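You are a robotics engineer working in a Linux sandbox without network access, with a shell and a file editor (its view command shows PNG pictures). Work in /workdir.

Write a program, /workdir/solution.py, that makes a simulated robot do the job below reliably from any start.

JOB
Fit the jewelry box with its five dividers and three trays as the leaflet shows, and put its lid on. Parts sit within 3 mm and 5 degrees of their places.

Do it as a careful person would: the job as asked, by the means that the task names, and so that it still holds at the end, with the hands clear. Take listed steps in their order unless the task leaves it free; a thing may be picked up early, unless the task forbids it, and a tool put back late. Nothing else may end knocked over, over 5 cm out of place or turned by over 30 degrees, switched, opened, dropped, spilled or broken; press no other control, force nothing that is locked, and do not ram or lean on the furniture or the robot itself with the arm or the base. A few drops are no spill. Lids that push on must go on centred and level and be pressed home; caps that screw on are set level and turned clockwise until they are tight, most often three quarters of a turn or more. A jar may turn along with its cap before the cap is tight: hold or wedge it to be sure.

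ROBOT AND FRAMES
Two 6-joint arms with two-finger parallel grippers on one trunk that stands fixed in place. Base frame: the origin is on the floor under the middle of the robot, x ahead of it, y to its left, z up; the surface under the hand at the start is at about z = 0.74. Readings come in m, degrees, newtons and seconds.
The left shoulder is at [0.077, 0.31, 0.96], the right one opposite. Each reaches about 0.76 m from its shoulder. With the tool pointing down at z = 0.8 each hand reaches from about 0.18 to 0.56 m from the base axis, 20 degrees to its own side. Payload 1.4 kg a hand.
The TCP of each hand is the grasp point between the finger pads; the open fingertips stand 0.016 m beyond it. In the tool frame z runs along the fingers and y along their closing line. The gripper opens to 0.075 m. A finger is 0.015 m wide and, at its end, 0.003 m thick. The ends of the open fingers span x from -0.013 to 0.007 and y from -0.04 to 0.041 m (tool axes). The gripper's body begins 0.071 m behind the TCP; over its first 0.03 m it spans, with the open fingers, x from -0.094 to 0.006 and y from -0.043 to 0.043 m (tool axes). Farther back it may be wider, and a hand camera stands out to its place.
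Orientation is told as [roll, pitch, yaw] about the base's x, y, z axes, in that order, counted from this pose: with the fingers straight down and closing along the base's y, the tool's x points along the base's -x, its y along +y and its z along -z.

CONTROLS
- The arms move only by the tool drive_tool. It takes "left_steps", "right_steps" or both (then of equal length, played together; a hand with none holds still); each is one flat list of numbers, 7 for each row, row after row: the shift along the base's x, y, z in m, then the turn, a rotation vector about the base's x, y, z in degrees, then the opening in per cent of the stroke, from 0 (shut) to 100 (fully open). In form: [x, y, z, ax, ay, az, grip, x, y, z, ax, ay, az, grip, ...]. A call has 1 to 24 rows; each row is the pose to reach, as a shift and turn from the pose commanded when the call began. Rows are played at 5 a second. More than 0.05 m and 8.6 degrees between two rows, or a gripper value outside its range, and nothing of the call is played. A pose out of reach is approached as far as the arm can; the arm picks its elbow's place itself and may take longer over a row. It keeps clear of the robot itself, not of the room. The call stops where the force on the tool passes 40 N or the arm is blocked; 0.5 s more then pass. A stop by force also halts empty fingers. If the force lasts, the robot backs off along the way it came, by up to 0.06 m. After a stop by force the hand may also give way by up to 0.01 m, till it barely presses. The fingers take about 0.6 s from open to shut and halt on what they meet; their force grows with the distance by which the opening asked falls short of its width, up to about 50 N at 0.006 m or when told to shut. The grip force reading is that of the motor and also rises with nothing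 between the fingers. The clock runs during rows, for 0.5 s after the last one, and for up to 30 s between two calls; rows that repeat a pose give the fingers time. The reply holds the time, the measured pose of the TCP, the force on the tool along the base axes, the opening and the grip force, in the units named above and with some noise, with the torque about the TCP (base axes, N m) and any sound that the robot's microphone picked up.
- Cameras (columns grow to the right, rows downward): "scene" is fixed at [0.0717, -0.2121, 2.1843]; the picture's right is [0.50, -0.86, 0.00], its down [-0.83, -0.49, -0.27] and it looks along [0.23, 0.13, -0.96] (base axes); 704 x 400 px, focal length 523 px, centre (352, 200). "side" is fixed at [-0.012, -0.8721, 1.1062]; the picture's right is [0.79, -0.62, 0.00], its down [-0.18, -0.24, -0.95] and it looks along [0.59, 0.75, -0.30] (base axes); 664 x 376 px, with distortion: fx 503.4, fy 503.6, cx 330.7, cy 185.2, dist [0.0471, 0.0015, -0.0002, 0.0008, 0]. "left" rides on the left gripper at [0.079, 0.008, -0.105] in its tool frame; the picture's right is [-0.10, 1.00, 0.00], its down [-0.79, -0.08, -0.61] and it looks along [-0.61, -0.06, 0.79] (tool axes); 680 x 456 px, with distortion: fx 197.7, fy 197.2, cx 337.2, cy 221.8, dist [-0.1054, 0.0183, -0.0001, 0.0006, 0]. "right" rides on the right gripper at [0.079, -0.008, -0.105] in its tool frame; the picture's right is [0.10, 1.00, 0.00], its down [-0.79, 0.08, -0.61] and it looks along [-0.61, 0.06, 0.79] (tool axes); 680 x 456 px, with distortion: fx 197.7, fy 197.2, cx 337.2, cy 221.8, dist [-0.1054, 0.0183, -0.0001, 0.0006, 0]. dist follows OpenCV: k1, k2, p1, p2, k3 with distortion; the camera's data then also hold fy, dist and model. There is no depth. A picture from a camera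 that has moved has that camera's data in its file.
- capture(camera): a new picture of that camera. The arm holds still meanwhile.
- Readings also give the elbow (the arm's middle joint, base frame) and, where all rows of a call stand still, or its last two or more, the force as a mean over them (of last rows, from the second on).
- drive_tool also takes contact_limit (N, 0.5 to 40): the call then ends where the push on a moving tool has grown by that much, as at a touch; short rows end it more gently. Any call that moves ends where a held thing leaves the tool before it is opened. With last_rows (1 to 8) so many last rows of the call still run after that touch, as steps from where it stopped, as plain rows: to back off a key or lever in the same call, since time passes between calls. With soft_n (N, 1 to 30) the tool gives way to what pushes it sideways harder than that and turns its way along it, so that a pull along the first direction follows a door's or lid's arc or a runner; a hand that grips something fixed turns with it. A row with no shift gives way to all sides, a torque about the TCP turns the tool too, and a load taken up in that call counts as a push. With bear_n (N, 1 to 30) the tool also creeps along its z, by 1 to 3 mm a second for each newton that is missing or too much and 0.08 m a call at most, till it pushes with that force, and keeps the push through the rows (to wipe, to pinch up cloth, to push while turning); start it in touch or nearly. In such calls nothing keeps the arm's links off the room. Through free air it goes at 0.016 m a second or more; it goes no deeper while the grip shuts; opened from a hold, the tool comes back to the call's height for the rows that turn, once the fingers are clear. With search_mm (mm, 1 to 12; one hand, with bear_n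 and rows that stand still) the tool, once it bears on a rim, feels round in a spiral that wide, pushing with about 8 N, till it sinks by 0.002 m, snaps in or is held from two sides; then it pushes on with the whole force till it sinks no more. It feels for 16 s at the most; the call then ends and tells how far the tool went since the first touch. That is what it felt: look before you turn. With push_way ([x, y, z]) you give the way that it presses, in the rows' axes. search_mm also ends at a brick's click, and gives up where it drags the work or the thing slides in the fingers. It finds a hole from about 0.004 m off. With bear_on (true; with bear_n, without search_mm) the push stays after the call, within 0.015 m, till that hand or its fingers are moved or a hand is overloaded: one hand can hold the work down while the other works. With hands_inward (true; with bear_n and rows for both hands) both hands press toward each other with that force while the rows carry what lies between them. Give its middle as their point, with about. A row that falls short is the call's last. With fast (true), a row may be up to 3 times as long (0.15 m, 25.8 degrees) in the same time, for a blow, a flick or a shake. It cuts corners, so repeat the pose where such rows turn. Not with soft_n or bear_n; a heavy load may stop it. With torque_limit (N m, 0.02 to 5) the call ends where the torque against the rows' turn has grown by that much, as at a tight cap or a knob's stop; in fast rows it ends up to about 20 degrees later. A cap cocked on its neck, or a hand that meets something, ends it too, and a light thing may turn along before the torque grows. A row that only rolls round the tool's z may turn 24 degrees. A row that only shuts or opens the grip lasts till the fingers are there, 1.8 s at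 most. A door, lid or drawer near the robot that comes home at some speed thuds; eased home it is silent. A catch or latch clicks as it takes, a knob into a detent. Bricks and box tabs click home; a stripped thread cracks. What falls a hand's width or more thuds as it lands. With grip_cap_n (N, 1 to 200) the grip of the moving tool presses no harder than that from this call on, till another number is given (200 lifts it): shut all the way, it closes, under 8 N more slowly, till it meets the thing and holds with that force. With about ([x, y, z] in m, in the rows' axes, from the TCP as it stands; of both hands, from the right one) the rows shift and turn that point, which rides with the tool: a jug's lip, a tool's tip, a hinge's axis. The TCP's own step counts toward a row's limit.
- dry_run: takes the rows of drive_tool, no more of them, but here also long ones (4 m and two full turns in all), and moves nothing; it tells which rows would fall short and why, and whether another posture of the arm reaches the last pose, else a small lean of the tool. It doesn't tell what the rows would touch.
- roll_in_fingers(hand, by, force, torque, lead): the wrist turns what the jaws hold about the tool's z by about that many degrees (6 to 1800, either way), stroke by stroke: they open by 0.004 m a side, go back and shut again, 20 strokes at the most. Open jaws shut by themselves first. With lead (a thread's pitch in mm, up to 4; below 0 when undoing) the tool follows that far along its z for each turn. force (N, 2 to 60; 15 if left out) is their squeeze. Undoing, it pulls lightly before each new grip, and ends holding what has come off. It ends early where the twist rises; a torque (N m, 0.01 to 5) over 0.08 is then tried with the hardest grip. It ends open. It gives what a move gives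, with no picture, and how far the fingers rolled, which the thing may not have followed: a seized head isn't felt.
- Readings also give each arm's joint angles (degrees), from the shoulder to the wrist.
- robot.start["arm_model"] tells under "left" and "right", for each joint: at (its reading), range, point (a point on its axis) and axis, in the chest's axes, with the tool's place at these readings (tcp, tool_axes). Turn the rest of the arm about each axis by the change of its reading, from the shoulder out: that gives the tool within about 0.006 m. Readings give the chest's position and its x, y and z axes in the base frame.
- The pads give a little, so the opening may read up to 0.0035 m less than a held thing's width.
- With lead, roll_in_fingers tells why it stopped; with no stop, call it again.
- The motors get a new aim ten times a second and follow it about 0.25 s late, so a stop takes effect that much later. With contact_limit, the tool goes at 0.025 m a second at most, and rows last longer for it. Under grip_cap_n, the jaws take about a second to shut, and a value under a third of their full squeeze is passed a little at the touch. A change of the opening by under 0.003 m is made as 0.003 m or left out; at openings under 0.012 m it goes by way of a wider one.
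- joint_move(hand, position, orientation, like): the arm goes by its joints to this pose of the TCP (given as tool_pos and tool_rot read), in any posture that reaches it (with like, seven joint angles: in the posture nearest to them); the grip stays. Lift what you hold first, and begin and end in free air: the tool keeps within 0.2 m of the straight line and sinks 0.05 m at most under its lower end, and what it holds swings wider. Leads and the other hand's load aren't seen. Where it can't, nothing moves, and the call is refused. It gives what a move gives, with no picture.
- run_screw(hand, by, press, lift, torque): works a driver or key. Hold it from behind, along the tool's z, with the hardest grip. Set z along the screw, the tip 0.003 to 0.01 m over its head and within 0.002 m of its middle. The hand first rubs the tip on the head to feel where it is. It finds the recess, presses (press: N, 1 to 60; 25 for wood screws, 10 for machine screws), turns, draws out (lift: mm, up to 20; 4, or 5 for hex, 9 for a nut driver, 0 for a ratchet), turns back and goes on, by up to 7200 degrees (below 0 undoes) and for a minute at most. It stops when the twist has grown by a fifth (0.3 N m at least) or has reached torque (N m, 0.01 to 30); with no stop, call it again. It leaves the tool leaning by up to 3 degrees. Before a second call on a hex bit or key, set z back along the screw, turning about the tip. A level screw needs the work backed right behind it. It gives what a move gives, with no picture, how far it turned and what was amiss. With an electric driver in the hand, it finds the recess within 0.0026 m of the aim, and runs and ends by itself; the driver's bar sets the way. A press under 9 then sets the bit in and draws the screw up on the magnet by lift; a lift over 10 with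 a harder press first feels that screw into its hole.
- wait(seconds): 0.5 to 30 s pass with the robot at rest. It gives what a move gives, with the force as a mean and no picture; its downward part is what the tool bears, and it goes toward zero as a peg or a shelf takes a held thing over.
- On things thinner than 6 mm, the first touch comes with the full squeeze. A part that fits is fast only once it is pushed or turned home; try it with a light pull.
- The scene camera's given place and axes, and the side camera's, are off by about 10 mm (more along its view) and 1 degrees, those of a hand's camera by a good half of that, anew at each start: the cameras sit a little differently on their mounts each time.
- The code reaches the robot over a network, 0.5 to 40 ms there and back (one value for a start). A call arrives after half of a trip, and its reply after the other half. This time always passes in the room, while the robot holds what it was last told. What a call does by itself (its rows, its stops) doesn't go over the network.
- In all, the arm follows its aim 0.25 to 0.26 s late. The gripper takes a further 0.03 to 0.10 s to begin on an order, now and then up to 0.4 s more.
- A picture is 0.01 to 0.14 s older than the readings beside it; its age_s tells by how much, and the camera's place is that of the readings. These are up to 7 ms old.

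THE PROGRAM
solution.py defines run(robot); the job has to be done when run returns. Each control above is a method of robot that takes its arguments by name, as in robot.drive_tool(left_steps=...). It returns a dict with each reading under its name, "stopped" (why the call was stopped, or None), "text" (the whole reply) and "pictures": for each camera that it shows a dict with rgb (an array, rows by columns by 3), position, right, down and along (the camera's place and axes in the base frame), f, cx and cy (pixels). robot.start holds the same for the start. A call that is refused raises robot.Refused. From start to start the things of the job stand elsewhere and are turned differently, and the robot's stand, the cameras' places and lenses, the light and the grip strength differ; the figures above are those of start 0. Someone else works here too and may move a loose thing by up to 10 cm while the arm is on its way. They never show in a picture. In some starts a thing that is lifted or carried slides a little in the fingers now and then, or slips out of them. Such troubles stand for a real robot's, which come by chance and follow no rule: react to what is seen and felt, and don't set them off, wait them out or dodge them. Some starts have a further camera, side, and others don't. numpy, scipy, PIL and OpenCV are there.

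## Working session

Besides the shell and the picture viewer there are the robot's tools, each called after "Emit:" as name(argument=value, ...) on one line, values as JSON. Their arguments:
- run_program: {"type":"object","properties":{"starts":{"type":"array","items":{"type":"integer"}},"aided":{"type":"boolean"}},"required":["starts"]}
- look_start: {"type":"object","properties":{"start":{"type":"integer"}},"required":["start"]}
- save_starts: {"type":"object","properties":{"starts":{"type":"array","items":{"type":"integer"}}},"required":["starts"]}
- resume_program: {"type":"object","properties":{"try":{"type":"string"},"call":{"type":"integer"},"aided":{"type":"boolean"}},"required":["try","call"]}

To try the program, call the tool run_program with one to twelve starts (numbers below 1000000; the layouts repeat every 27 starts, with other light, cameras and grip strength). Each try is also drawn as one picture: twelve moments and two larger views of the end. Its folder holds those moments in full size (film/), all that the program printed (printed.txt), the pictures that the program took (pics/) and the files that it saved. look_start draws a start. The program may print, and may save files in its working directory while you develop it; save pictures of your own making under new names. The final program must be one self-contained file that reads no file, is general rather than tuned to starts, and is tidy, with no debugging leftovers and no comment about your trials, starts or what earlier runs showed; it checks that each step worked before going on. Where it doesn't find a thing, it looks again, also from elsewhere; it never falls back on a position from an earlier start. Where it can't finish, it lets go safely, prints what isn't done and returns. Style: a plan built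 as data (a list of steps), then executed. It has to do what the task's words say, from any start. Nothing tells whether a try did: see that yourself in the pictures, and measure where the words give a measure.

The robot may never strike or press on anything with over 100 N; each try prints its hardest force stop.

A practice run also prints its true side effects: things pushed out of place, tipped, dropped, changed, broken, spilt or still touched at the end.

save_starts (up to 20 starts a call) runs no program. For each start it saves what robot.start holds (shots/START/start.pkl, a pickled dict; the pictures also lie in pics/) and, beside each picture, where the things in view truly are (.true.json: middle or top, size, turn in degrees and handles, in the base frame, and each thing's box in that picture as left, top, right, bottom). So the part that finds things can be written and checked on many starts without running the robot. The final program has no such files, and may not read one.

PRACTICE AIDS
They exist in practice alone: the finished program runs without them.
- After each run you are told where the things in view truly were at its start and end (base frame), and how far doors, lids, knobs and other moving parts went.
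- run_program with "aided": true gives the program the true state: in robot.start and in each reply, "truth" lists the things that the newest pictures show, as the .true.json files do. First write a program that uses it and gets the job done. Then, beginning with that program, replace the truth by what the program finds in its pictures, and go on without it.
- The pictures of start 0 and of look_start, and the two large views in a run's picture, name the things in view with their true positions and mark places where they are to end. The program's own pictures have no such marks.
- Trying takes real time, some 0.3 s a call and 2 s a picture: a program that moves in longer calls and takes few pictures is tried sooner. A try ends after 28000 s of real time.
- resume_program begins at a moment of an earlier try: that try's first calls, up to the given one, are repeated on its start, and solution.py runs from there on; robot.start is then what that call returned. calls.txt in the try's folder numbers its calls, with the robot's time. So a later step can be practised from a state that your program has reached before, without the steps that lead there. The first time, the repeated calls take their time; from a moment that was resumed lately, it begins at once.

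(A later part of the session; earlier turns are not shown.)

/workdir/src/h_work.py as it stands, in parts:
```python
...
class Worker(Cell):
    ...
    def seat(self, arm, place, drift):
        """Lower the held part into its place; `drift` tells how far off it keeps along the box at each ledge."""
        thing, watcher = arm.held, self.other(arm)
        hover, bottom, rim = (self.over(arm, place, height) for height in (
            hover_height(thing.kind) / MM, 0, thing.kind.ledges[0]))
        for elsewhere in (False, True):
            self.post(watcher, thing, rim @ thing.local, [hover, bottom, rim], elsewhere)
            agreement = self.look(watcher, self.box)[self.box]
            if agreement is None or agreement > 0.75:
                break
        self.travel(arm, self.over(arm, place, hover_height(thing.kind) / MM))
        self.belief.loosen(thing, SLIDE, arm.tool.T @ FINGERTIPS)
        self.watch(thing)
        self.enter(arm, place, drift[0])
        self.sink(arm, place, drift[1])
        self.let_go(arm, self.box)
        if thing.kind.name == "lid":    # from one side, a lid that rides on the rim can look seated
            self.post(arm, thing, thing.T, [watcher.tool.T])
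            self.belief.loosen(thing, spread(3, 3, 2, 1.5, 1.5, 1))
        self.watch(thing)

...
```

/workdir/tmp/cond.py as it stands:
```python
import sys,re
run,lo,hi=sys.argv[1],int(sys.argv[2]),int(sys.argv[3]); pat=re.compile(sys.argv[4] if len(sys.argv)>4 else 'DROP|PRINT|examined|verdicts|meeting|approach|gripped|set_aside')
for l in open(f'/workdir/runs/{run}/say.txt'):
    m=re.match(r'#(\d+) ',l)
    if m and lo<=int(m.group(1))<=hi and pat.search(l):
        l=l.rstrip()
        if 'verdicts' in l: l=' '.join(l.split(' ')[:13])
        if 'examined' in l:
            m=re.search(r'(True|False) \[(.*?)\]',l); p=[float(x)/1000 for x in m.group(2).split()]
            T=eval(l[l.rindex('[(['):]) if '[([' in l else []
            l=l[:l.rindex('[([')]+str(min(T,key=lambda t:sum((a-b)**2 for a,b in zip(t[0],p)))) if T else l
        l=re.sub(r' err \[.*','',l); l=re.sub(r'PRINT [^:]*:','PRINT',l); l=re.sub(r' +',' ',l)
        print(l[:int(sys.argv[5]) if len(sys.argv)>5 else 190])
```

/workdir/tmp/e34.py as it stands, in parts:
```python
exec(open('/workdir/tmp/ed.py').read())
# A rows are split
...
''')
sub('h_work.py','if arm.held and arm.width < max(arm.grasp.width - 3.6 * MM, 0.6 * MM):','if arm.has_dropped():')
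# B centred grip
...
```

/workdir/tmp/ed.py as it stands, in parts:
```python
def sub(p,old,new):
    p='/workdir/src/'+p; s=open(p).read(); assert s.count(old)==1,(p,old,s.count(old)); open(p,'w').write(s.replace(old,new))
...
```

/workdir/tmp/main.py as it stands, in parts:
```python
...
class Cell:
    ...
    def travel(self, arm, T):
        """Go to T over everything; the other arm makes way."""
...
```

View /workdir/tmp/v.png

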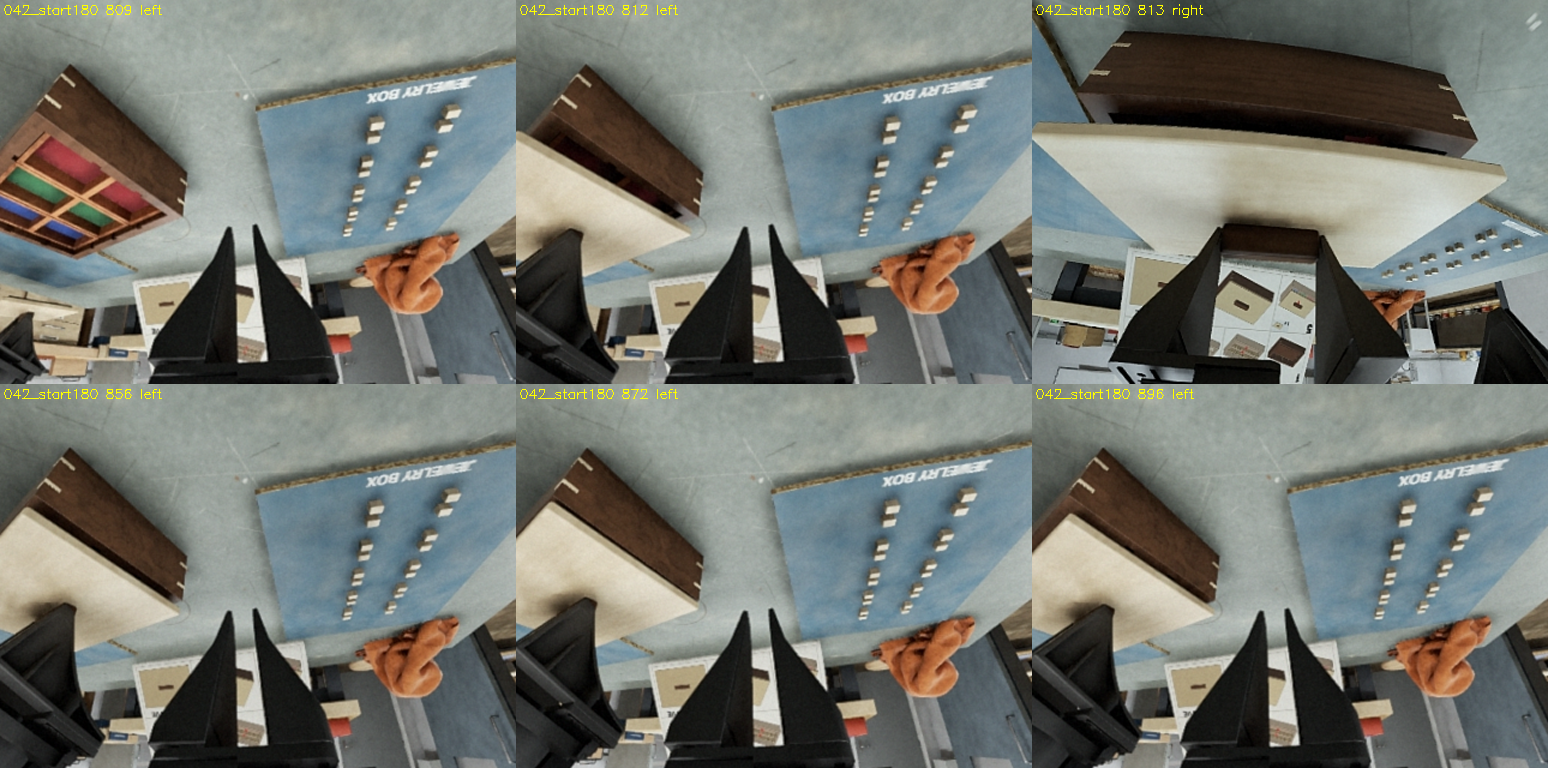

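```bash
cd /workdir; python - <<'E'
exec(open('/workdir/tmp/ed.py').read())
sub('h_work.py','''            if agreement is None or agreement > 0.75:
                break
        self.travel(''','''            if agreement is None:
                self.travel(arm, hover)     # that hand may bar the way to every post
            elif agreement > 0.75:
                break
        self.travel(''')
E
python build.py dev; python tmp/mock.py 1 2>&1 | tail -5 | cut -c1-200; awk 'length>120' src/[a-y]*.py | head
```

```text
2138 lines
#762 done
#762 end t=498 real=82
```

Emit:
run_program(starts=[217,244,209,224,212,219,191,192,193,194,195,196], aided=true)

```text
start 217: the program ran to its end; ended at 800 s after 789 calls; force stops 0; side effects: none; picture: runs/044_start217/film.png
truly, at the start (base frame, m): jewelry box middle [0.503, 0.11, 0.771], turned -72.0 degrees; long divider middle [0.594, 0.389, 0.763], turned -92.0 degrees; long divider middle [0.642, 0.387, 0.763], turned -92.0 degrees; short divider middle [0.45, 0.395, 0.763], turned -92.0 degrees; short divider middle [0.498, 0.393, 0.763], turned -92.0 degrees; short divider middle [0.546, 0.391, 0.763], turned -92.0 degrees; red-lined tray middle [0.545, -0.28, 0.758], turned 35.0 degrees; green-lined tray middle [0.683, 0.01, 0.749], turned -117.0 degrees; blue-lined tray middle [0.471, -0.121, 0.758], turned 48.0 degrees; jewelry box lid middle [0.706, -0.259, 0.766], turned 78.0 degrees; divider board middle [0.57, 0.39, 0.749], turned -92.0 degrees; tray board middle [0.579, -0.215, 0.744], turned -92.0 degrees
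truly, at the end (base frame, m): jewelry box middle [0.373, 0.07, 0.771], turned -79.0 degrees; long divider middle [0.393, 0.074, 0.762], turned -79.0 degrees; long divider middle [0.353, 0.066, 0.762], turned -79.0 degrees; short divider middle [0.382, 0.027, 0.762], turned -169.0 degrees; short divider middle [0.373, 0.071, 0.762], turned -169.0 degrees; short divider middle [0.364, 0.114, 0.762], turned -169.0 degrees; red-lined tray middle [0.361, 0.128, 0.785], turned 101.0 degrees; green-lined tray middle [0.373, 0.07, 0.785], turned -79.0 degrees; blue-lined tray middle [0.384, 0.011, 0.785], turned 101.0 degrees; jewelry box lid middle [0.373, 0.071, 0.814], turned 101.0 degrees; divider board middle [0.57, 0.39, 0.749], turned -92.0 degrees
#789 done
#789 end t=800 real=1102

start 244: the program ran to its end; ended at 820 s after 808 calls; force stops 0; side effects: none; picture: runs/044_start244/film.png
truly, at the start (base frame, m): jewelry box middle [0.503, 0.11, 0.771], turned -72.0 degrees; long divider middle [0.594, 0.389, 0.763], turned -92.0 degrees; long divider middle [0.642, 0.387, 0.763], turned -92.0 degrees; short divider middle [0.45, 0.395, 0.763], turned -92.0 degrees; short divider middle [0.498, 0.393, 0.763], turned -92.0 degrees; short divider middle [0.546, 0.391, 0.763], turned -92.0 degrees; red-lined tray middle [0.545, -0.28, 0.758], turned 35.0 degrees; green-lined tray middle [0.683, 0.01, 0.749], turned -117.0 degrees; blue-lined tray middle [0.471, -0.121, 0.758], turned 48.0 degrees; jewelry box lid middle [0.706, -0.259, 0.766], turned 78.0 degrees; divider board middle [0.57, 0.39, 0.749], turned -92.0 degrees; tray board middle [0.579, -0.215, 0.744], turned -92.0 degrees
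truly, at the end (base frame, m): jewelry box middle [0.399, 0.047, 0.771], turned -79.0 degrees; long divider middle [0.42, 0.051, 0.762], turned -79.0 degrees; long divider middle [0.379, 0.043, 0.762], turned -79.0 degrees; short divider middle [0.408, 0.003, 0.762], turned -169.0 degrees; short divider middle [0.4, 0.047, 0.762], turned -169.0 degrees; short divider middle [0.391, 0.091, 0.762], turned -169.0 degrees; red-lined tray middle [0.388, 0.105, 0.785], turned 101.0 degrees; green-lined tray middle [0.4, 0.047, 0.785], turned -79.0 degrees; blue-lined tray middle [0.411, -0.011, 0.785], turned 101.0 degrees; jewelry box lid middle [0.399, 0.048, 0.814], turned 101.0 degrees; divider board middle [0.57, 0.39, 0.749], turned -92.0 degrees
#808 done
#808 end t=820 real=1112

start 209: the program ran to its end; ended at 834 s after 800 calls; force stops 0; side effects: none; picture: runs/044_start209/film.png
truly, at the start (base frame, m): jewelry box middle [0.447, 0.097, 0.771], turned -116.0 degrees; long divider middle [0.546, 0.407, 0.763], turned -82.0 degrees; long divider middle [0.593, 0.414, 0.763], turned -82.0 degrees; short divider middle [0.403, 0.386, 0.763], turned -82.0 degrees; short divider middle [0.451, 0.393, 0.763], turned -82.0 degrees; short divider middle [0.498, 0.4, 0.763], turned -82.0 degrees; red-lined tray middle [0.446, -0.41, 0.754], turned -112.0 degrees; green-lined tray middle [0.643, 0.004, 0.749], turned 162.0 degrees; blue-lined tray middle [0.431, -0.283, 0.758], turned 78.0 degrees; jewelry box lid middle [0.658, -0.303, 0.766], turned -64.0 degrees; divider board middle [0.522, 0.404, 0.749], turned -82.0 degrees; tray board middle [0.545, -0.232, 0.744], turned -91.0 degrees
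truly, at the end (base frame, m): jewelry box middle [0.402, 0.047, 0.771], turned -81.0 degrees; long divider middle [0.423, 0.05, 0.762], turned 99.0 degrees; long divider middle [0.382, 0.044, 0.762], turned 99.0 degrees; short divider middle [0.41, 0.002, 0.762], turned -171.0 degrees; short divider middle [0.403, 0.047, 0.762], turned -171.0 degrees; short divider middle [0.396, 0.091, 0.762], turned -171.0 degrees; red-lined tray middle [0.394, 0.105, 0.785], turned -81.0 degrees; green-lined tray middle [0.403, 0.047, 0.785], turned 99.0 degrees; blue-lined tray middle [0.412, -0.013, 0.785], turned 99.0 degrees; jewelry box lid middle [0.403, 0.046, 0.814], turned -81.0 degrees; divider board middle [0.522, 0.404, 0.749], turned -82.0 degrees
#800 done
#800 end t=834 real=1151

start 224: the program ran to its end; ended at 762 s after 801 calls; force stops 0; side effects: none; picture: runs/044_start224/film.png
truly, at the start (base frame, m): jewelry box middle [0.516, 0.113, 0.771], turned -59.0 degrees; long divider middle [0.599, 0.417, 0.763], turned -84.0 degrees; long divider middle [0.647, 0.422, 0.763], turned -84.0 degrees; short divider middle [0.456, 0.402, 0.763], turned -84.0 degrees; short divider middle [0.504, 0.407, 0.763], turned -84.0 degrees; short divider middle [0.551, 0.412, 0.763], turned -84.0 degrees; red-lined tray middle [0.451, -0.348, 0.758], turned -148.0 degrees; green-lined tray middle [0.625, -0.09, 0.755], turned -93.0 degrees; blue-lined tray middle [0.44, -0.175, 0.758], turned 78.0 degrees; jewelry box lid middle [0.629, -0.291, 0.766], turned 73.0 degrees; divider board middle [0.575, 0.415, 0.749], turned -84.0 degrees; tray board middle [0.544, -0.234, 0.744], turned -98.0 degrees
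truly, at the end (base frame, m): jewelry box middle [0.393, 0.042, 0.771], turned -88.0 degrees; long divider middle [0.413, 0.044, 0.762], turned -87.0 degrees; long divider middle [0.372, 0.042, 0.762], turned -87.0 degrees; short divider middle [0.395, -0.002, 0.762], turned -178.0 degrees; short divider middle [0.393, 0.043, 0.762], turned -177.0 degrees; short divider middle [0.391, 0.088, 0.762], turned 2.0 degrees; red-lined tray middle [0.39, 0.102, 0.785], turned -88.0 degrees; green-lined tray middle [0.394, 0.042, 0.785], turned -88.0 degrees; blue-lined tray middle [0.395, -0.017, 0.785], turned 92.0 degrees; jewelry box lid middle [0.393, 0.043, 0.814], turned 92.0 degrees; divider board middle [0.572, 0.413, 0.749], turned -84.0 degrees
#801 done
#801 end t=762 real=1074

start 212: the program ran to its end; ended at 790 s after 815 calls; force stops 0; side effects: none; picture: runs/044_start212/film.png
truly, at the start (base frame, m): jewelry box middle [0.459, -0.042, 0.771], turned -65.0 degrees; long divider middle [0.557, 0.261, 0.763], turned -84.0 degrees; long divider middle [0.605, 0.266, 0.763], turned -84.0 degrees; short divider middle [0.414, 0.245, 0.763], turned -84.0 degrees; short divider middle [0.462, 0.25, 0.763], turned -84.0 degrees; short divider middle [0.509, 0.255, 0.763], turned -84.0 degrees; red-lined tray middle [0.632, -0.227, 0.758], turned 79.0 degrees; green-lined tray middle [0.369, -0.22, 0.758], turned -85.0 degrees; blue-lined tray middle [0.434, -0.345, 0.758], turned -95.0 degrees; jewelry box lid middle [0.632, -0.433, 0.766], turned -91.0 degrees; tray board middle [0.516, -0.352, 0.744], turned -95.0 degrees; divider board middle [0.533, 0.258, 0.749], turned -84.0 degrees
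truly, at the end (base frame, m): jewelry box middle [0.362, -0.032, 0.771], turned -101.0 degrees; long divider middle [0.382, -0.036, 0.762], turned 78.0 degrees; long divider middle [0.342, -0.028, 0.762], turned 79.0 degrees; short divider middle [0.352, -0.077, 0.762], turned 168.0 degrees; short divider middle [0.362, -0.032, 0.762], turned 169.0 degrees; short divider middle [0.371, 0.012, 0.762], turned 169.0 degrees; red-lined tray middle [0.373, 0.026, 0.785], turned 79.0 degrees; green-lined tray middle [0.362, -0.033, 0.785], turned -101.0 degrees; blue-lined tray middle [0.35, -0.091, 0.785], turned -101.0 degrees; jewelry box lid middle [0.362, -0.032, 0.814], turned -101.0 degrees; tray board middle [0.516, -0.352, 0.744], turned -95.0 degrees; divider board middle [0.534, 0.258, 0.749], turned -84.0 degrees
#815 done
#815 end t=790 real=1080

start 219: the program ran to its end; ended at 772 s after 786 calls; force stops 0; side effects: none; picture: runs/044_start219/film.png
truly, at the start (base frame, m): jewelry box middle [0.455, 0.001, 0.771], turned -109.0 degrees; long divider middle [0.54, 0.309, 0.763], turned -92.0 degrees; long divider middle [0.588, 0.307, 0.763], turned -92.0 degrees; short divider middle [0.396, 0.313, 0.763], turned -92.0 degrees; short divider middle [0.444, 0.311, 0.763], turned -92.0 degrees; short divider middle [0.492, 0.31, 0.763], turned -92.0 degrees; red-lined tray middle [0.333, -0.467, 0.756], turned -180.0 degrees; green-lined tray middle [0.355, -0.231, 0.758], turned 130.0 degrees; blue-lined tray middle [0.413, -0.346, 0.758], turned -85.0 degrees; jewelry box lid middle [0.597, -0.353, 0.766], turned 11.0 degrees; divider board middle [0.516, 0.309, 0.749], turned -92.0 degrees; tray board middle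 [0.495, -0.34, 0.744], turned -85.0 degrees
truly, at the end (base frame, m): jewelry box middle [0.397, 0.0, 0.771], turned -100.0 degrees; long divider middle [0.418, -0.003, 0.762], turned 80.0 degrees; long divider middle [0.377, 0.004, 0.762], turned -100.0 degrees; short divider middle [0.389, -0.043, 0.762], turned 170.0 degrees; short divider middle [0.398, 0.0, 0.762], turned 170.0 degrees; short divider middle [0.406, 0.045, 0.762], turned 170.0 degrees; red-lined tray middle [0.408, 0.057, 0.785], turned -100.0 degrees; green-lined tray middle [0.398, 0.0, 0.785], turned -100.0 degrees; blue-lined tray middle [0.387, -0.058, 0.785], turned -100.0 degrees; jewelry box lid middle [0.397, 0.001, 0.814], turned 80.0 degrees; tray board middle [0.495, -0.34, 0.744], turned -85.0 degrees; divider board middle [0.517, 0.309, 0.749], turned -92.0 degrees
#786 done
#786 end t=772 real=1105

start 191: the program ran to its end; ended at 848 s after 841 calls; force stops 0; side effects: none; picture: runs/044_start191/film.png
truly, at the start (base frame, m): jewelry box middle [0.514, 0.123, 0.771], turned -97.0 degrees; long divider middle [0.542, 0.443, 0.763], turned -104.0 degrees; long divider middle [0.588, 0.431, 0.763], turned -104.0 degrees; short divider middle [0.402, 0.477, 0.763], turned -104.0 degrees; short divider middle [0.448, 0.465, 0.763], turned -104.0 degrees; short divider middle [0.495, 0.454, 0.763], turned -104.0 degrees; red-lined tray middle [0.319, 0.011, 0.754], turned 88.0 degrees; green-lined tray middle [0.347, -0.091, 0.757], turned -65.0 degrees; blue-lined tray middle [0.562, -0.108, 0.758], turned 162.0 degrees; jewelry box lid middle [0.386, -0.319, 0.764], turned -111.0 degrees; tray board middle [0.507, -0.162, 0.744],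 turned -93.0 degrees; divider board middle [0.518, 0.448, 0.749], turned -104.0 degrees
truly, at the end (base frame, m): jewelry box middle [0.367, 0.094, 0.771], turned -90.0 degrees; long divider middle [0.388, 0.095, 0.762], turned 90.0 degrees; long divider middle [0.346, 0.095, 0.762], turned 90.0 degrees; short divider middle [0.367, 0.05, 0.762], turned -180.0 degrees; short divider middle [0.367, 0.095, 0.762], turned 180.0 degrees; short divider middle [0.367, 0.14, 0.762], turned -180.0 degrees; red-lined tray middle [0.367, 0.155, 0.785], turned -90.0 degrees; green-lined tray middle [0.367, 0.096, 0.785], turned -90.0 degrees; blue-lined tray middle [0.367, 0.034, 0.785], turned -90.0 degrees; jewelry box lid middle [0.367, 0.094, 0.814], turned -90.0 degrees; divider board middle [0.519, 0.448, 0.749], turned -104.0 degrees
#841 done
#841 end t=848 real=1190

start 192: the program ran to its end; ended at 757 s after 773 calls; force stops 0; side effects: none; picture: runs/044_start192/film.png
truly, at the start (base frame, m): jewelry box middle [0.455, 0.001, 0.771], turned -109.0 degrees; long divider middle [0.541, 0.309, 0.763], turned -92.0 degrees; long divider middle [0.589, 0.307, 0.763], turned -92.0 degrees; short divider middle [0.397, 0.313, 0.763], turned -92.0 degrees; short divider middle [0.445, 0.311, 0.763], turned -92.0 degrees; short divider middle [0.493, 0.31, 0.763], turned -92.0 degrees; red-lined tray middle [0.333, -0.467, 0.756], turned 180.0 degrees; green-lined tray middle [0.355, -0.231, 0.758], turned 130.0 degrees; blue-lined tray middle [0.413, -0.347, 0.758], turned -85.0 degrees; jewelry box lid middle [0.597, -0.353, 0.766], turned 11.0 degrees; tray board middle [0.495, -0.34, 0.744], turned -85.0 degrees; divider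 board middle [0.517, 0.309, 0.749], turned -92.0 degrees
truly, at the end (base frame, m): jewelry box middle [0.389, 0.042, 0.771], turned -109.0 degrees; long divider middle [0.408, 0.035, 0.762], turned 71.0 degrees; long divider middle [0.369, 0.049, 0.762], turned -109.0 degrees; short divider middle [0.374, 0.0, 0.762], turned 161.0 degrees; short divider middle [0.389, 0.042, 0.762], turned 160.0 degrees; short divider middle [0.404, 0.085, 0.762], turned 161.0 degrees; red-lined tray middle [0.409, 0.097, 0.785], turned -109.0 degrees; green-lined tray middle [0.39, 0.043, 0.785], turned -109.0 degrees; blue-lined tray middle [0.368, -0.014, 0.785], turned -109.0 degrees; jewelry box lid middle [0.39, 0.042, 0.814], turned 71.0 degrees; tray board middle [0.495, -0.34, 0.744], turned -85.0 degrees; divider board middle [0.517, 0.309, 0.749], turned -92.0 degrees
#21 slide the box within reach of both arms: the box is not where it was
#773 done
#773 end t=757 real=1043

start 193: the program ran to its end; ended at 829 s after 818 calls; force stops 0; side effects: none; picture: runs/044_start193/film.png
truly, at the start (base frame, m): jewelry box middle [0.485, 0.013, 0.771], turned -76.0 degrees; long divider middle [0.545, 0.294, 0.763], turned -95.0 degrees; long divider middle [0.593, 0.29, 0.763], turned -95.0 degrees; short divider middle [0.402, 0.306, 0.763], turned -95.0 degrees; short divider middle [0.45, 0.302, 0.763], turned -95.0 degrees; short divider middle [0.498, 0.298, 0.763], turned -95.0 degrees; red-lined tray middle [0.433, -0.411, 0.758], turned 165.0 degrees; green-lined tray middle [0.294, -0.125, 0.749], turned -29.0 degrees; blue-lined tray middle [0.432, -0.285, 0.758], turned -90.0 degrees; jewelry box lid middle [0.603,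 -0.244, 0.766], turned 82.0 degrees; tray board middle [0.514, -0.285, 0.744], turned -90.0 degrees; divider board middle [0.522, 0.296, 0.749], turned -95.0 degrees
truly, at the end (base frame, m): jewelry box middle [0.365, 0.043, 0.771], turned -100.0 degrees; long divider middle [0.386, 0.04, 0.762], turned 80.0 degrees; long divider middle [0.345, 0.047, 0.762], turned -100.0 degrees; short divider middle [0.358, -0.001, 0.762], turned 170.0 degrees; short divider middle [0.365, 0.044, 0.762], turned 170.0 degrees; short divider middle [0.373, 0.088, 0.762], turned 170.0 degrees; red-lined tray middle [0.376, 0.101, 0.785], turned -100.0 degrees; green-lined tray middle [0.365, 0.042, 0.785], turned -100.0 degrees; blue-lined tray middle [0.355, -0.016, 0.785], turned -100.0 degrees; jewelry box lid middle [0.366, 0.044, 0.814], turned 80.0 degrees; divider board middle [0.524, 0.296, 0.749], turned -95.0 degrees; tray board middle [0.514, -0.285, 0.744], turned -90.0 degrees
#818 done
#818 end t=829 real=1163

start 194: the program ran to its end; ended at 808 s after 821 calls; force stops 0; side effects: none; picture: runs/044_start194/film.png
truly, at the start (base frame, m): jewelry box middle [0.495, 0.058, 0.771], turned -68.0 degrees; long divider middle [0.545, 0.35, 0.763], turned -91.0 degrees; long divider middle [0.592, 0.349, 0.763], turned -91.0 degrees; short divider middle [0.401, 0.353, 0.763], turned -91.0 degrees; short divider middle [0.449, 0.352, 0.763], turned -91.0 degrees; short divider middle [0.497, 0.351, 0.763], turned -91.0 degrees; red-lined tray middle [0.38, -0.426, 0.754], turned 101.0 degrees; green-lined tray middle [0.474, -0.148, 0.758], turned -113.0 degrees; blue-lined tray middle [0.415, -0.291, 0.758], turned 37.0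 degrees; jewelry box lid middle [0.631, -0.36, 0.766], turned -48.0 degrees; tray board middle [0.516, -0.258, 0.744], turned -95.0 degrees; divider board middle [0.521, 0.351, 0.749], turned -91.0 degrees
truly, at the end (base frame, m): jewelry box middle [0.407, 0.039, 0.771], turned -76.0 degrees; long divider middle [0.427, 0.044, 0.762], turned 104.0 degrees; long divider middle [0.388, 0.034, 0.762], turned -76.0 degrees; short divider middle [0.418, -0.005, 0.762], turned -166.0 degrees; short divider middle [0.408, 0.039, 0.762], turned -166.0 degrees; short divider middle [0.397, 0.083, 0.762], turned -167.0 degrees; red-lined tray middle [0.393, 0.097, 0.785], turned -76.0 degrees; green-lined tray middle [0.408, 0.038, 0.785], turned -76.0 degrees; blue-lined tray middle [0.422, -0.018, 0.785], turned 104.0 degrees; jewelry box lid middle [0.408, 0.04, 0.814], turned 104.0 degrees; divider board middle [0.521, 0.35, 0.749], turned -91.0 degrees; tray board middle [0.516, -0.258, 0.744], turned -95.0 degrees
#821 done
#821 end t=808 real=1159

start 195: the program ran to its end; ended at 860 s after 829 calls; force stops 0; side effects: none; picture: runs/044_start195/film.png
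truly, at the start (base frame, m): jewelry box middle [0.488, -0.006, 0.771], turned -121.0 degrees; long divider middle [0.552, 0.321, 0.763], turned -89.0 degrees; long divider middle [0.6, 0.322, 0.763], turned -89.0 degrees; short divider middle [0.408, 0.318, 0.763], turned -89.0 degrees; short divider middle [0.456, 0.319, 0.763], turned -89.0 degrees; short divider middle [0.504, 0.32, 0.763], turned -89.0 degrees; red-lined tray middle [0.444, -0.518, 0.749], turned -90.0 degrees; green-lined tray middle [0.325, -0.179, 0.754], turned 95.0 degrees; blue-lined tray middle [0.394, -0.328, 0.758], turned 74.0 degrees; jewelry box lid middle [0.691, -0.357, 0.765], turned -161.0 degrees; tray board middle [0.522, -0.314, 0.744], turned -90.0 degrees; divider board middle [0.528, 0.32, 0.749], turned -89.0 degrees
truly, at the end (base frame, m): jewelry box middle [0.395, 0.019, 0.771], turned -102.0 degrees; long divider middle [0.415, 0.015, 0.762], turned 78.0 degrees; long divider middle [0.375, 0.023, 0.762], turned 78.0 degrees; short divider middle [0.386, -0.025, 0.762], turned 168.0 degrees; short divider middle [0.395, 0.019, 0.762], turned 168.0 degrees; short divider middle [0.405, 0.063, 0.762], turned 168.0 degrees; red-lined tray middle [0.408, 0.076, 0.785], turned 78.0 degrees; green-lined tray middle [0.396, 0.019, 0.785], turned 78.0 degrees; blue-lined tray middle [0.382, -0.038, 0.785], turned 78.0 degrees; jewelry box lid middle [0.395, 0.018, 0.814], turned -102.0 degrees; tray board middle [0.522, -0.314, 0.744], turned -90.0 degrees; divider board middle [0.53, 0.32, 0.749], turned -89.0 degrees
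#829 done
#829 end t=860 real=1156

start 196: the program ran to its end; ended at 1353 s after 1058 calls; force stops 0; side effects: none; picture: runs/044_start196/film.png
truly, at the start (base frame, m): jewelry box middle [0.554, 0.078, 0.771], turned -104.0 degrees; long divider middle [0.602, 0.389, 0.763], turned -91.0 degrees; long divider middle [0.65, 0.388, 0.763], turned -91.0 degrees; short divider middle [0.458, 0.39, 0.763], turned -91.0 degrees; short divider middle [0.506, 0.389, 0.763], turned -91.0 degrees; short divider middle [0.554, 0.389, 0.763], turned -91.0 degrees; red-lined tray middle [0.491, -0.358, 0.758], turned 80.0 degrees; green-lined tray middle [0.381, -0.096, 0.754], turned -93.0 degrees; blue-lined tray middle [0.443, -0.235, 0.758], turned -2.0 degrees; jewelry box lid middle [0.721, -0.269, 0.766], turned 130.0 degrees; tray board middle [0.578, -0.224, 0.744], turned -91.0 degrees; divider board middle [0.578, 0.389, 0.749], turned -91.0 degrees
truly, at the end (base frame, m): jewelry box middle [0.362, 0.064, 0.771], turned -88.0 degrees; long divider middle [0.382, 0.065, 0.762], turned -88.0 degrees; long divider middle [0.341, 0.064, 0.762], turned -88.0 degrees; short divider middle [0.363, 0.02, 0.762], turned -178.0 degrees; short divider middle [0.362, 0.065, 0.762], turned -178.0 degrees; short divider middle [0.361, 0.11, 0.762], turned 2.0 degrees; red-lined tray middle [0.36, 0.124, 0.785], turned 92.0 degrees; green-lined tray middle [0.362, 0.063, 0.785], turned -89.0 degrees; blue-lined tray middle [0.363, 0.004, 0.785], turned 92.0 degrees; jewelry box lid middle [0.3, -0.238, 0.757], turned 93.0 degrees; divider board middle [0.575, 0.387, 0.749], turned -91.0 degrees
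#810 put the lid on: the lid does not sit in its place
#813 put the lid on: no grasp reaches the box
#945 put the lid on: no grasp reaches the box
#947 put the lid on: no grasp reaches the box
#959 put the lid on: no grasp reaches the box
#972 put the lid on: no grasp reaches the box
#985 put the lid on: no grasp reaches the box
#998 put the lid on: no grasp reaches the box
#1011 put the lid on: no grasp reaches the box
#1024 put the lid on: no grasp reaches the box
#1040 put the lid on: the box is not where it was
#1057 put the lid on: the box is not where it was
#1058 not done: put the lid on
#1058 end t=1353 real=1838
```

```bash
cd /workdir && ls && wc -l src/*.py && python tmp/cond.py 044_start196 760 1058 '.' 230 | head -150
```

```text
build.py
pics
runs
shots
solution.py
src
start0
tmp
   157 src/a_geometry.py
   153 src/b_shapes.py
   291 src/c_vision.py
   106 src/d_spot.py
   175 src/e_arm.py
   132 src/f_things.py
   454 src/g_cell.py
   535 src/h_work.py
   134 src/z_dev.py
  2137 total
#761 look R:lid 0.89/276/s1
#762 gripped w 60.0 miss [ 0.8 -1.4 0.1 0.3 0.1 0.1]
#766 look R:lid 0.88/268/s7
#766 hold [-1. 0.5 -0.4 -3.9 -0.2 0.2] w 60.0
#769 look L:box 0.98/412/s8
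#775 watch R:lid 0.65/224/s0>0.67/226/s0 L:box 0.85/149/s0 L:lid 0.99/229/s13 rel [12.3 -0.2 18.8 -3.6 -5. 0.1] ERR [-0.2 0.2 -0.3]
#779 watch R:lid 0.69/256/s1>0.69/246/s0 L:box 0.74/188/s1>0.76/189/s0 L:lid 1.00/231/s4 rel [ 4.9 -4. 13.1 -1.7 -1.3 0.5] ERR [-0.4 -0.3 0.1]
#788 watch R:lid 0.59/237/s0>0.62/234/s0 L:box 0.95/94/s0 L:lid 0.99/231/s1 rel [-0.7 0.9 8.4 0.3 0. -0.2] ERR [ 0.3 -0.2 0.4]
#796 lower True 8 0.7,1.5,5.0|-0.3 f-0.3 ; -0.4,0.9,4.1|-0.2 f0.4 ; -0.3,0.6,3.4|-0.1 f0.1 ; 0.5,0.1,1.5|-0.1 f-0.4 ; 0.4,0.9,1.0|-0.0 f0.9 ; -0.2,0.2,0.2|-0.0 f0.7 ; -0.1,1.1,-0.1|-0.1 f4.0 F [-1.4 -5.3 2.4]
#799 watch R:lid 0.91/183/s3 L:box 0.94/89/s0 L:lid 0.98/181/s1 rel [-0.6 0.3 0.2 -0. 0.2 -0.2] ERR [-0.6 0.3 0.2]
#800 lower False 1 -0.9,0.8,-0.2|-0.2 f6.7 F [-3.5 -6. 5.1]
#803 watch R:lid 0.94/185/s0 L:lid 1.00/227/s1 L:box 0.93/88/s0 rel [-0.5 0.5 0.2 -0.1 0.1 -0.3] ERR [ 0.5 -0.5 0.2]
#810 watch L:lid 0.97/328/s0 R:lid 0.91/234/s30>0.95/230/s5 R:box 0.95/114/s4 L:box 0.96/90/s0 rel [ 1. -2.2 2.3 -0.4 -0.6 -0.4] ERR [ 1.8 -3.1 2.3]
#810 PRINT the lid does not sit in its place
#813 survey box(755,-578,-180) rack(579,389,-90) board(584,-222,90)
#813 slide [ 755. -577.5] -180 -> [340. 120.] -102
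#813 PRINT no grasp reaches the box
#817 look R:boxX0.42/394/s22>0.31/422/s11
#820 look R:boxX0.31/428/s10>0.41/319/s12
#823 look R:boxX0.36/431/s16>0.38/404/s10
#823 verdicts 65 2 0/0.00(r-2 p-4 z773) -57/0.17(r-0 p5 z786) -75/0.13(r10 p3 z763)
#823 examined lid at [ 754.2 -575.5] False [ 754.2 -575.5 777. ] tilt 0 ['R:boxX0.36/431/s16>0.38/404/s10'] ERR [ -0.1 -1.1 -37. ] ([0.362, 0.065, 0.814], 0)
#826 look L:box 0.67/169/s3>0.67/169/s2
#829 look L:box 0.58/111/s9>0.58/110/s1
#829 verdicts 9 2 104/0.97(r1 p1 z822) 104/0.97(r1 p1 z822) 104/0.97(r1 p1 z822)
#831 look L:lid 0.98/160/s1
#831 examined lid at [367.5 75. ] True [357.4 77.4 821.8] tilt 2 ['L:lid 0.98/160/s1'] ERR [ 409.1 -647.1 7.9] ([0.362, 0.065, 0.814], 0)
#831 survey box(758,-577,179) rack(579,390,-91) board(584,-222,89) lid(357,78,87)
#831 set_aside lid
#831 approach lid right pitch 20 roll 0 w 14.0 cost 0.3 [357. 77.7 804.8] 87
#836 look R:lid 0.87/307/s5
#839 look R:lid 0.91/301/s6
#850 look R:lid 0.83/264/s2
#851 gripped w 13.8 miss [-0.6 -0.5 1.2 0. -0.1 0.3]
#856 look R:lid 0.96/224/s5
#856 hold [ 0.4 0.2 3.6 -0.2 1.3 -0.1] w 13.5
#870 look R:lid 0.98/214/s1
#870 set_aside lid
#870 approach lid right pitch 20 roll 0 w 14.0 cost 0.3 [ 300.2 -159.9 741.5] 90
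#873 look R:lid 0.95/303/s9
#876 look R:lid 0.93/279/s3
#887 look R:lid 0.94/266/s1
#888 gripped w 13.8 miss [-0. -0.4 0.1 0.1 0.2 0.2]
#893 look R:lid 0.93/227/s0
#893 hold [ 0.2 0.3 -0.1 -0.1 -0.3 -0.2] w 13.8
#908 look R:lid 0.98/214/s0
#908 set_aside lid
#908 approach lid right pitch 20 roll 0 w 14.0 cost 0.3 [ 299.7 -199.8 740.8] 90
#911 look R:lid 0.97/318/s6
#914 look R:lid 0.93/279/s1
#924 look R:lid 0.96/264/s0
#925 gripped w 13.8 miss [ 0.6 0. 0. -0. 0.2 0.1]
#930 look R:lid 0.87/248/s0
#930 hold [-0.5 0.3 -0.1 0. -0.1 -0.1] w 13.8
#945 look R:lid 0.98/214/s0
#945 slide [ 760.8 -575. ] 179 -> [320. 120.] -102
#945 PRINT no grasp reaches the box
#947 survey box(756,-577,180) rack(577,390,-91) board(583,-222,89) lid(305,-237,92)
#947 slide [ 756.2 -576.7] 180 -> [320. 120.] -90
#947 PRINT no grasp reaches the box
#951 look R:boxX0.55/232/s2>0.55/244/s4
#954 look R:boxX0.50/265/s4>0.50/272/s2
#957 look R:boxX0.56/231/s2>0.64/229/s7
#957 verdicts 9 2 134/1.00(r-1 p0 z753) 134/1.00(r-1 p0 z753) 134/1.00(r-1 p0 z753)
#959 look R:lid 1.00/185/s0
#959 examined lid at [ 305. -237.5] True [ 309. -232. 758.8] tilt 2 ['R:lid 1.00/185/s0'] ERR [ 749.4 -413.6 2. ] ([0.3, -0.238, 0.757], 0)
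#959 survey box(756,-577,180) rack(578,390,-91) board(583,-221,89) lid(309,-232,91)
#959 slide [ 756.1 -576.6] 180 -> [320. 120.] -78
#959 PRINT no grasp reaches the box
#964 look R:boxX0.53/245/s2>0.57/242/s5
#967 look R:boxX0.51/257/s3>0.52/246/s5
#970 look R:boxX0.58/215/s3>0.60/212/s2
#970 verdicts 9 2 135/1.00(r-1 p1 z756) 135/1.00(r-1 p1 z756) 135/1.00(r-1 p1 z756)
#972 look R:lid 1.00/188/s0
#972 examined lid at [ 305. -237.5] True [ 308.2 -228.9 758.9] tilt 2 ['R:lid 1.00/188/s0'] ERR [ 750.3 -416.7 2.1] ([0.3, -0.238, 0.757], 0)
#972 survey box(756,-577,180) rack(578,390,-91) board(583,-220,89) lid(308,-229,90)
#972 slide [ 756.1 -576.6] 180 -> [320. 120.] -78
#972 PRINT no grasp reaches the box
#977 look R:box 0.95/78/s3
#980 look R:box 0.76/97/s1>0.82/94/s5
#983 look R:box 0.94/48/s1
#983 verdicts 9 2 147/1.00(r-1 p1 z760) 147/1.00(r-1 p1 z760) 147/1.00(r-1 p1 z760)
#985 look R:lid 1.00/190/s0
#985 examined lid at [ 305. -237.5] True [ 311.2 -222.5 759.9] tilt 1 ['R:lid 1.00/190/s0'] ERR [ 748.7 -420.1 3.1] ([0.3, -0.238, 0.757], 0)
#985 survey box(754,-578,179) rack(578,390,-91) board(582,-221,89) lid(311,-222,92)
#985 slide [ 754.1 -577.9] 179 -> [320. 120.] -78
#985 PRINT no grasp reaches the box
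#990 look R:box?-
#993 look R:box?-
#996 look R:box?-
#996 verdicts 9 2 149/1.00(r-1 p0 z759) 149/1.00(r-1 p0 z759) 149/1.00(r-1 p0 z759)
#998 look R:lid 1.00/201/s0
#998 examined lid at [ 305. -237.5] True [ 315. -228.6 758.6] tilt 1 ['R:lid 1.00/201/s0'] ERR [ 744.9 -414.1 1.8] ([0.3, -0.238, 0.757], 0)
#998 survey box(754,-578,179) rack(578,390,-91) board(582,-222,89) lid(315,-228,92)
#998 slide [ 754.1 -578. ] 179 -> [320. 120.] -78
#998 PRINT no grasp reaches the box
#1003 look R:boxX0.54/231/s1>0.59/230/s6
#1006 look R:boxX0.51/252/s5>0.48/274/s10
#1009 look R:boxX0.58/217/s2>0.63/230/s7
#1009 verdicts 9 2 144/1.00(r-0 p1 z758) 144/1.00(r-0 p1 z758) 144/1.00(r-1 p1 z759)
#1011 look R:lid 1.00/186/s0
#1011 examined lid at [ 305. -237.5] True [ 312.5 -225.7 758.1] tilt 1 ['R:lid 1.00/186/s0'] ERR [ 747.4 -417.1 1.3] ([0.3, -0.238, 0.757], 0)
#1011 survey box(754,-578,179) rack(578,390,-91) board(582,-222,89) lid(313,-225,92)
#1011 slide [ 754.1 -578. ] 179 -> [320. 120.] -78
#1011 PRINT no grasp reaches the box
#1016 look R:boxX0.52/232/s0>0.58/221/s5
#1019 look R:boxX0.52/254/s0>0.47/236/s14
#1022 look R:boxX0.58/212/s1>0.61/233/s5
#1022 verdicts 9 2 146/1.00(r0 p1 z758) 146/1.00(r0 p1 z758) 146/1.00(r0 p1 z758)
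#1024 look R:lid 1.00/191/s0
#1024 examined lid at [ 305. -237.5] True [ 311.7 -225.9 757.7] tilt 1 ['R:lid 1.00/191/s0'] ERR [ 748.2 -416.9 0.9] ([0.3, -0.238, 0.757], 0)
#1024 survey box(754,-578,179) rack(578,390,-91) board(582,-222,89) lid(312,-226,92)
#1024 slide [ 754.1 -578.1] 179 -> [320. 120.] -78
#1024 PRINT no grasp reaches the box
#1029 look R:box 0.84/88/s0
#1032 look R:box 0.78/100/s1>0.81/98/s3
#1035 look R:box 0.94/37/s1
#1035 verdicts 9 2 152/1.00(r1 p1 z759) 152/1.00(r1 p1 z759) 152/1.00(r1 p1 z759)
#1037 look R:lid 1.00/191/s0
#1037 examined lid at [ 302.5 -237.5] True [ 309.1 -222.4 759.1] tilt 2 ['R:lid 1.00/191/s0'] ERR [ 750.2 -420.3 2.3] ([0.3, -0.238, 0.757], 0)
#1037 survey box(754,-578,179) rack(578,390,-91) board(582,-222,89) lid(309,-222,91)
#1037 slide [ 753.7 -577.9] 179 -> [320. 120.] -78
#1037 approach box right pitch 50 roll 4 w 11.0 cost 18.0 [ 753.7 -577.9 740. ] 179
#1040 look R:boxX0.38/359/s3>0.45/131/s15
#1040 PRINT the box is not where it was
#1046 look R:box?-
#1049 look R:box?-
#1052 look R:box?-
#1052 verdicts 9 2 146/1.00(r2 p0 z760) 145/1.00(r1 p0 z758) 143/0.99(r1 p0 z760)
#1054 look R:lid 1.00/203/s0
#1054 examined lid at [ 302.5 -237.5] True [ 313.2 -226.6 759.4] tilt 1 ['R:lid 1.00/203/s0'] ERR [ 746.1 -416.4 2.6] ([0.3, -0.238, 0.757], 0)
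#1054 survey box(754,-578,179) rack(578,390,-91) board(582,-222,89) lid(313,-226,91)
#1054 slide [ 753.8 -578. ] 179 -> [320. 120.] -78
#1054 approach box right pitch 50 roll 4 w 11.0 cost 29.2 [ 753.8 -578. 740. ] 179
#1057 look R:boxX0.49/206/s10>0.49/147/s19
#1057 PRINT the box is not where it was
#1058 PRINT put the lid on
#1058 PRINT end t=1353 real=1838
```

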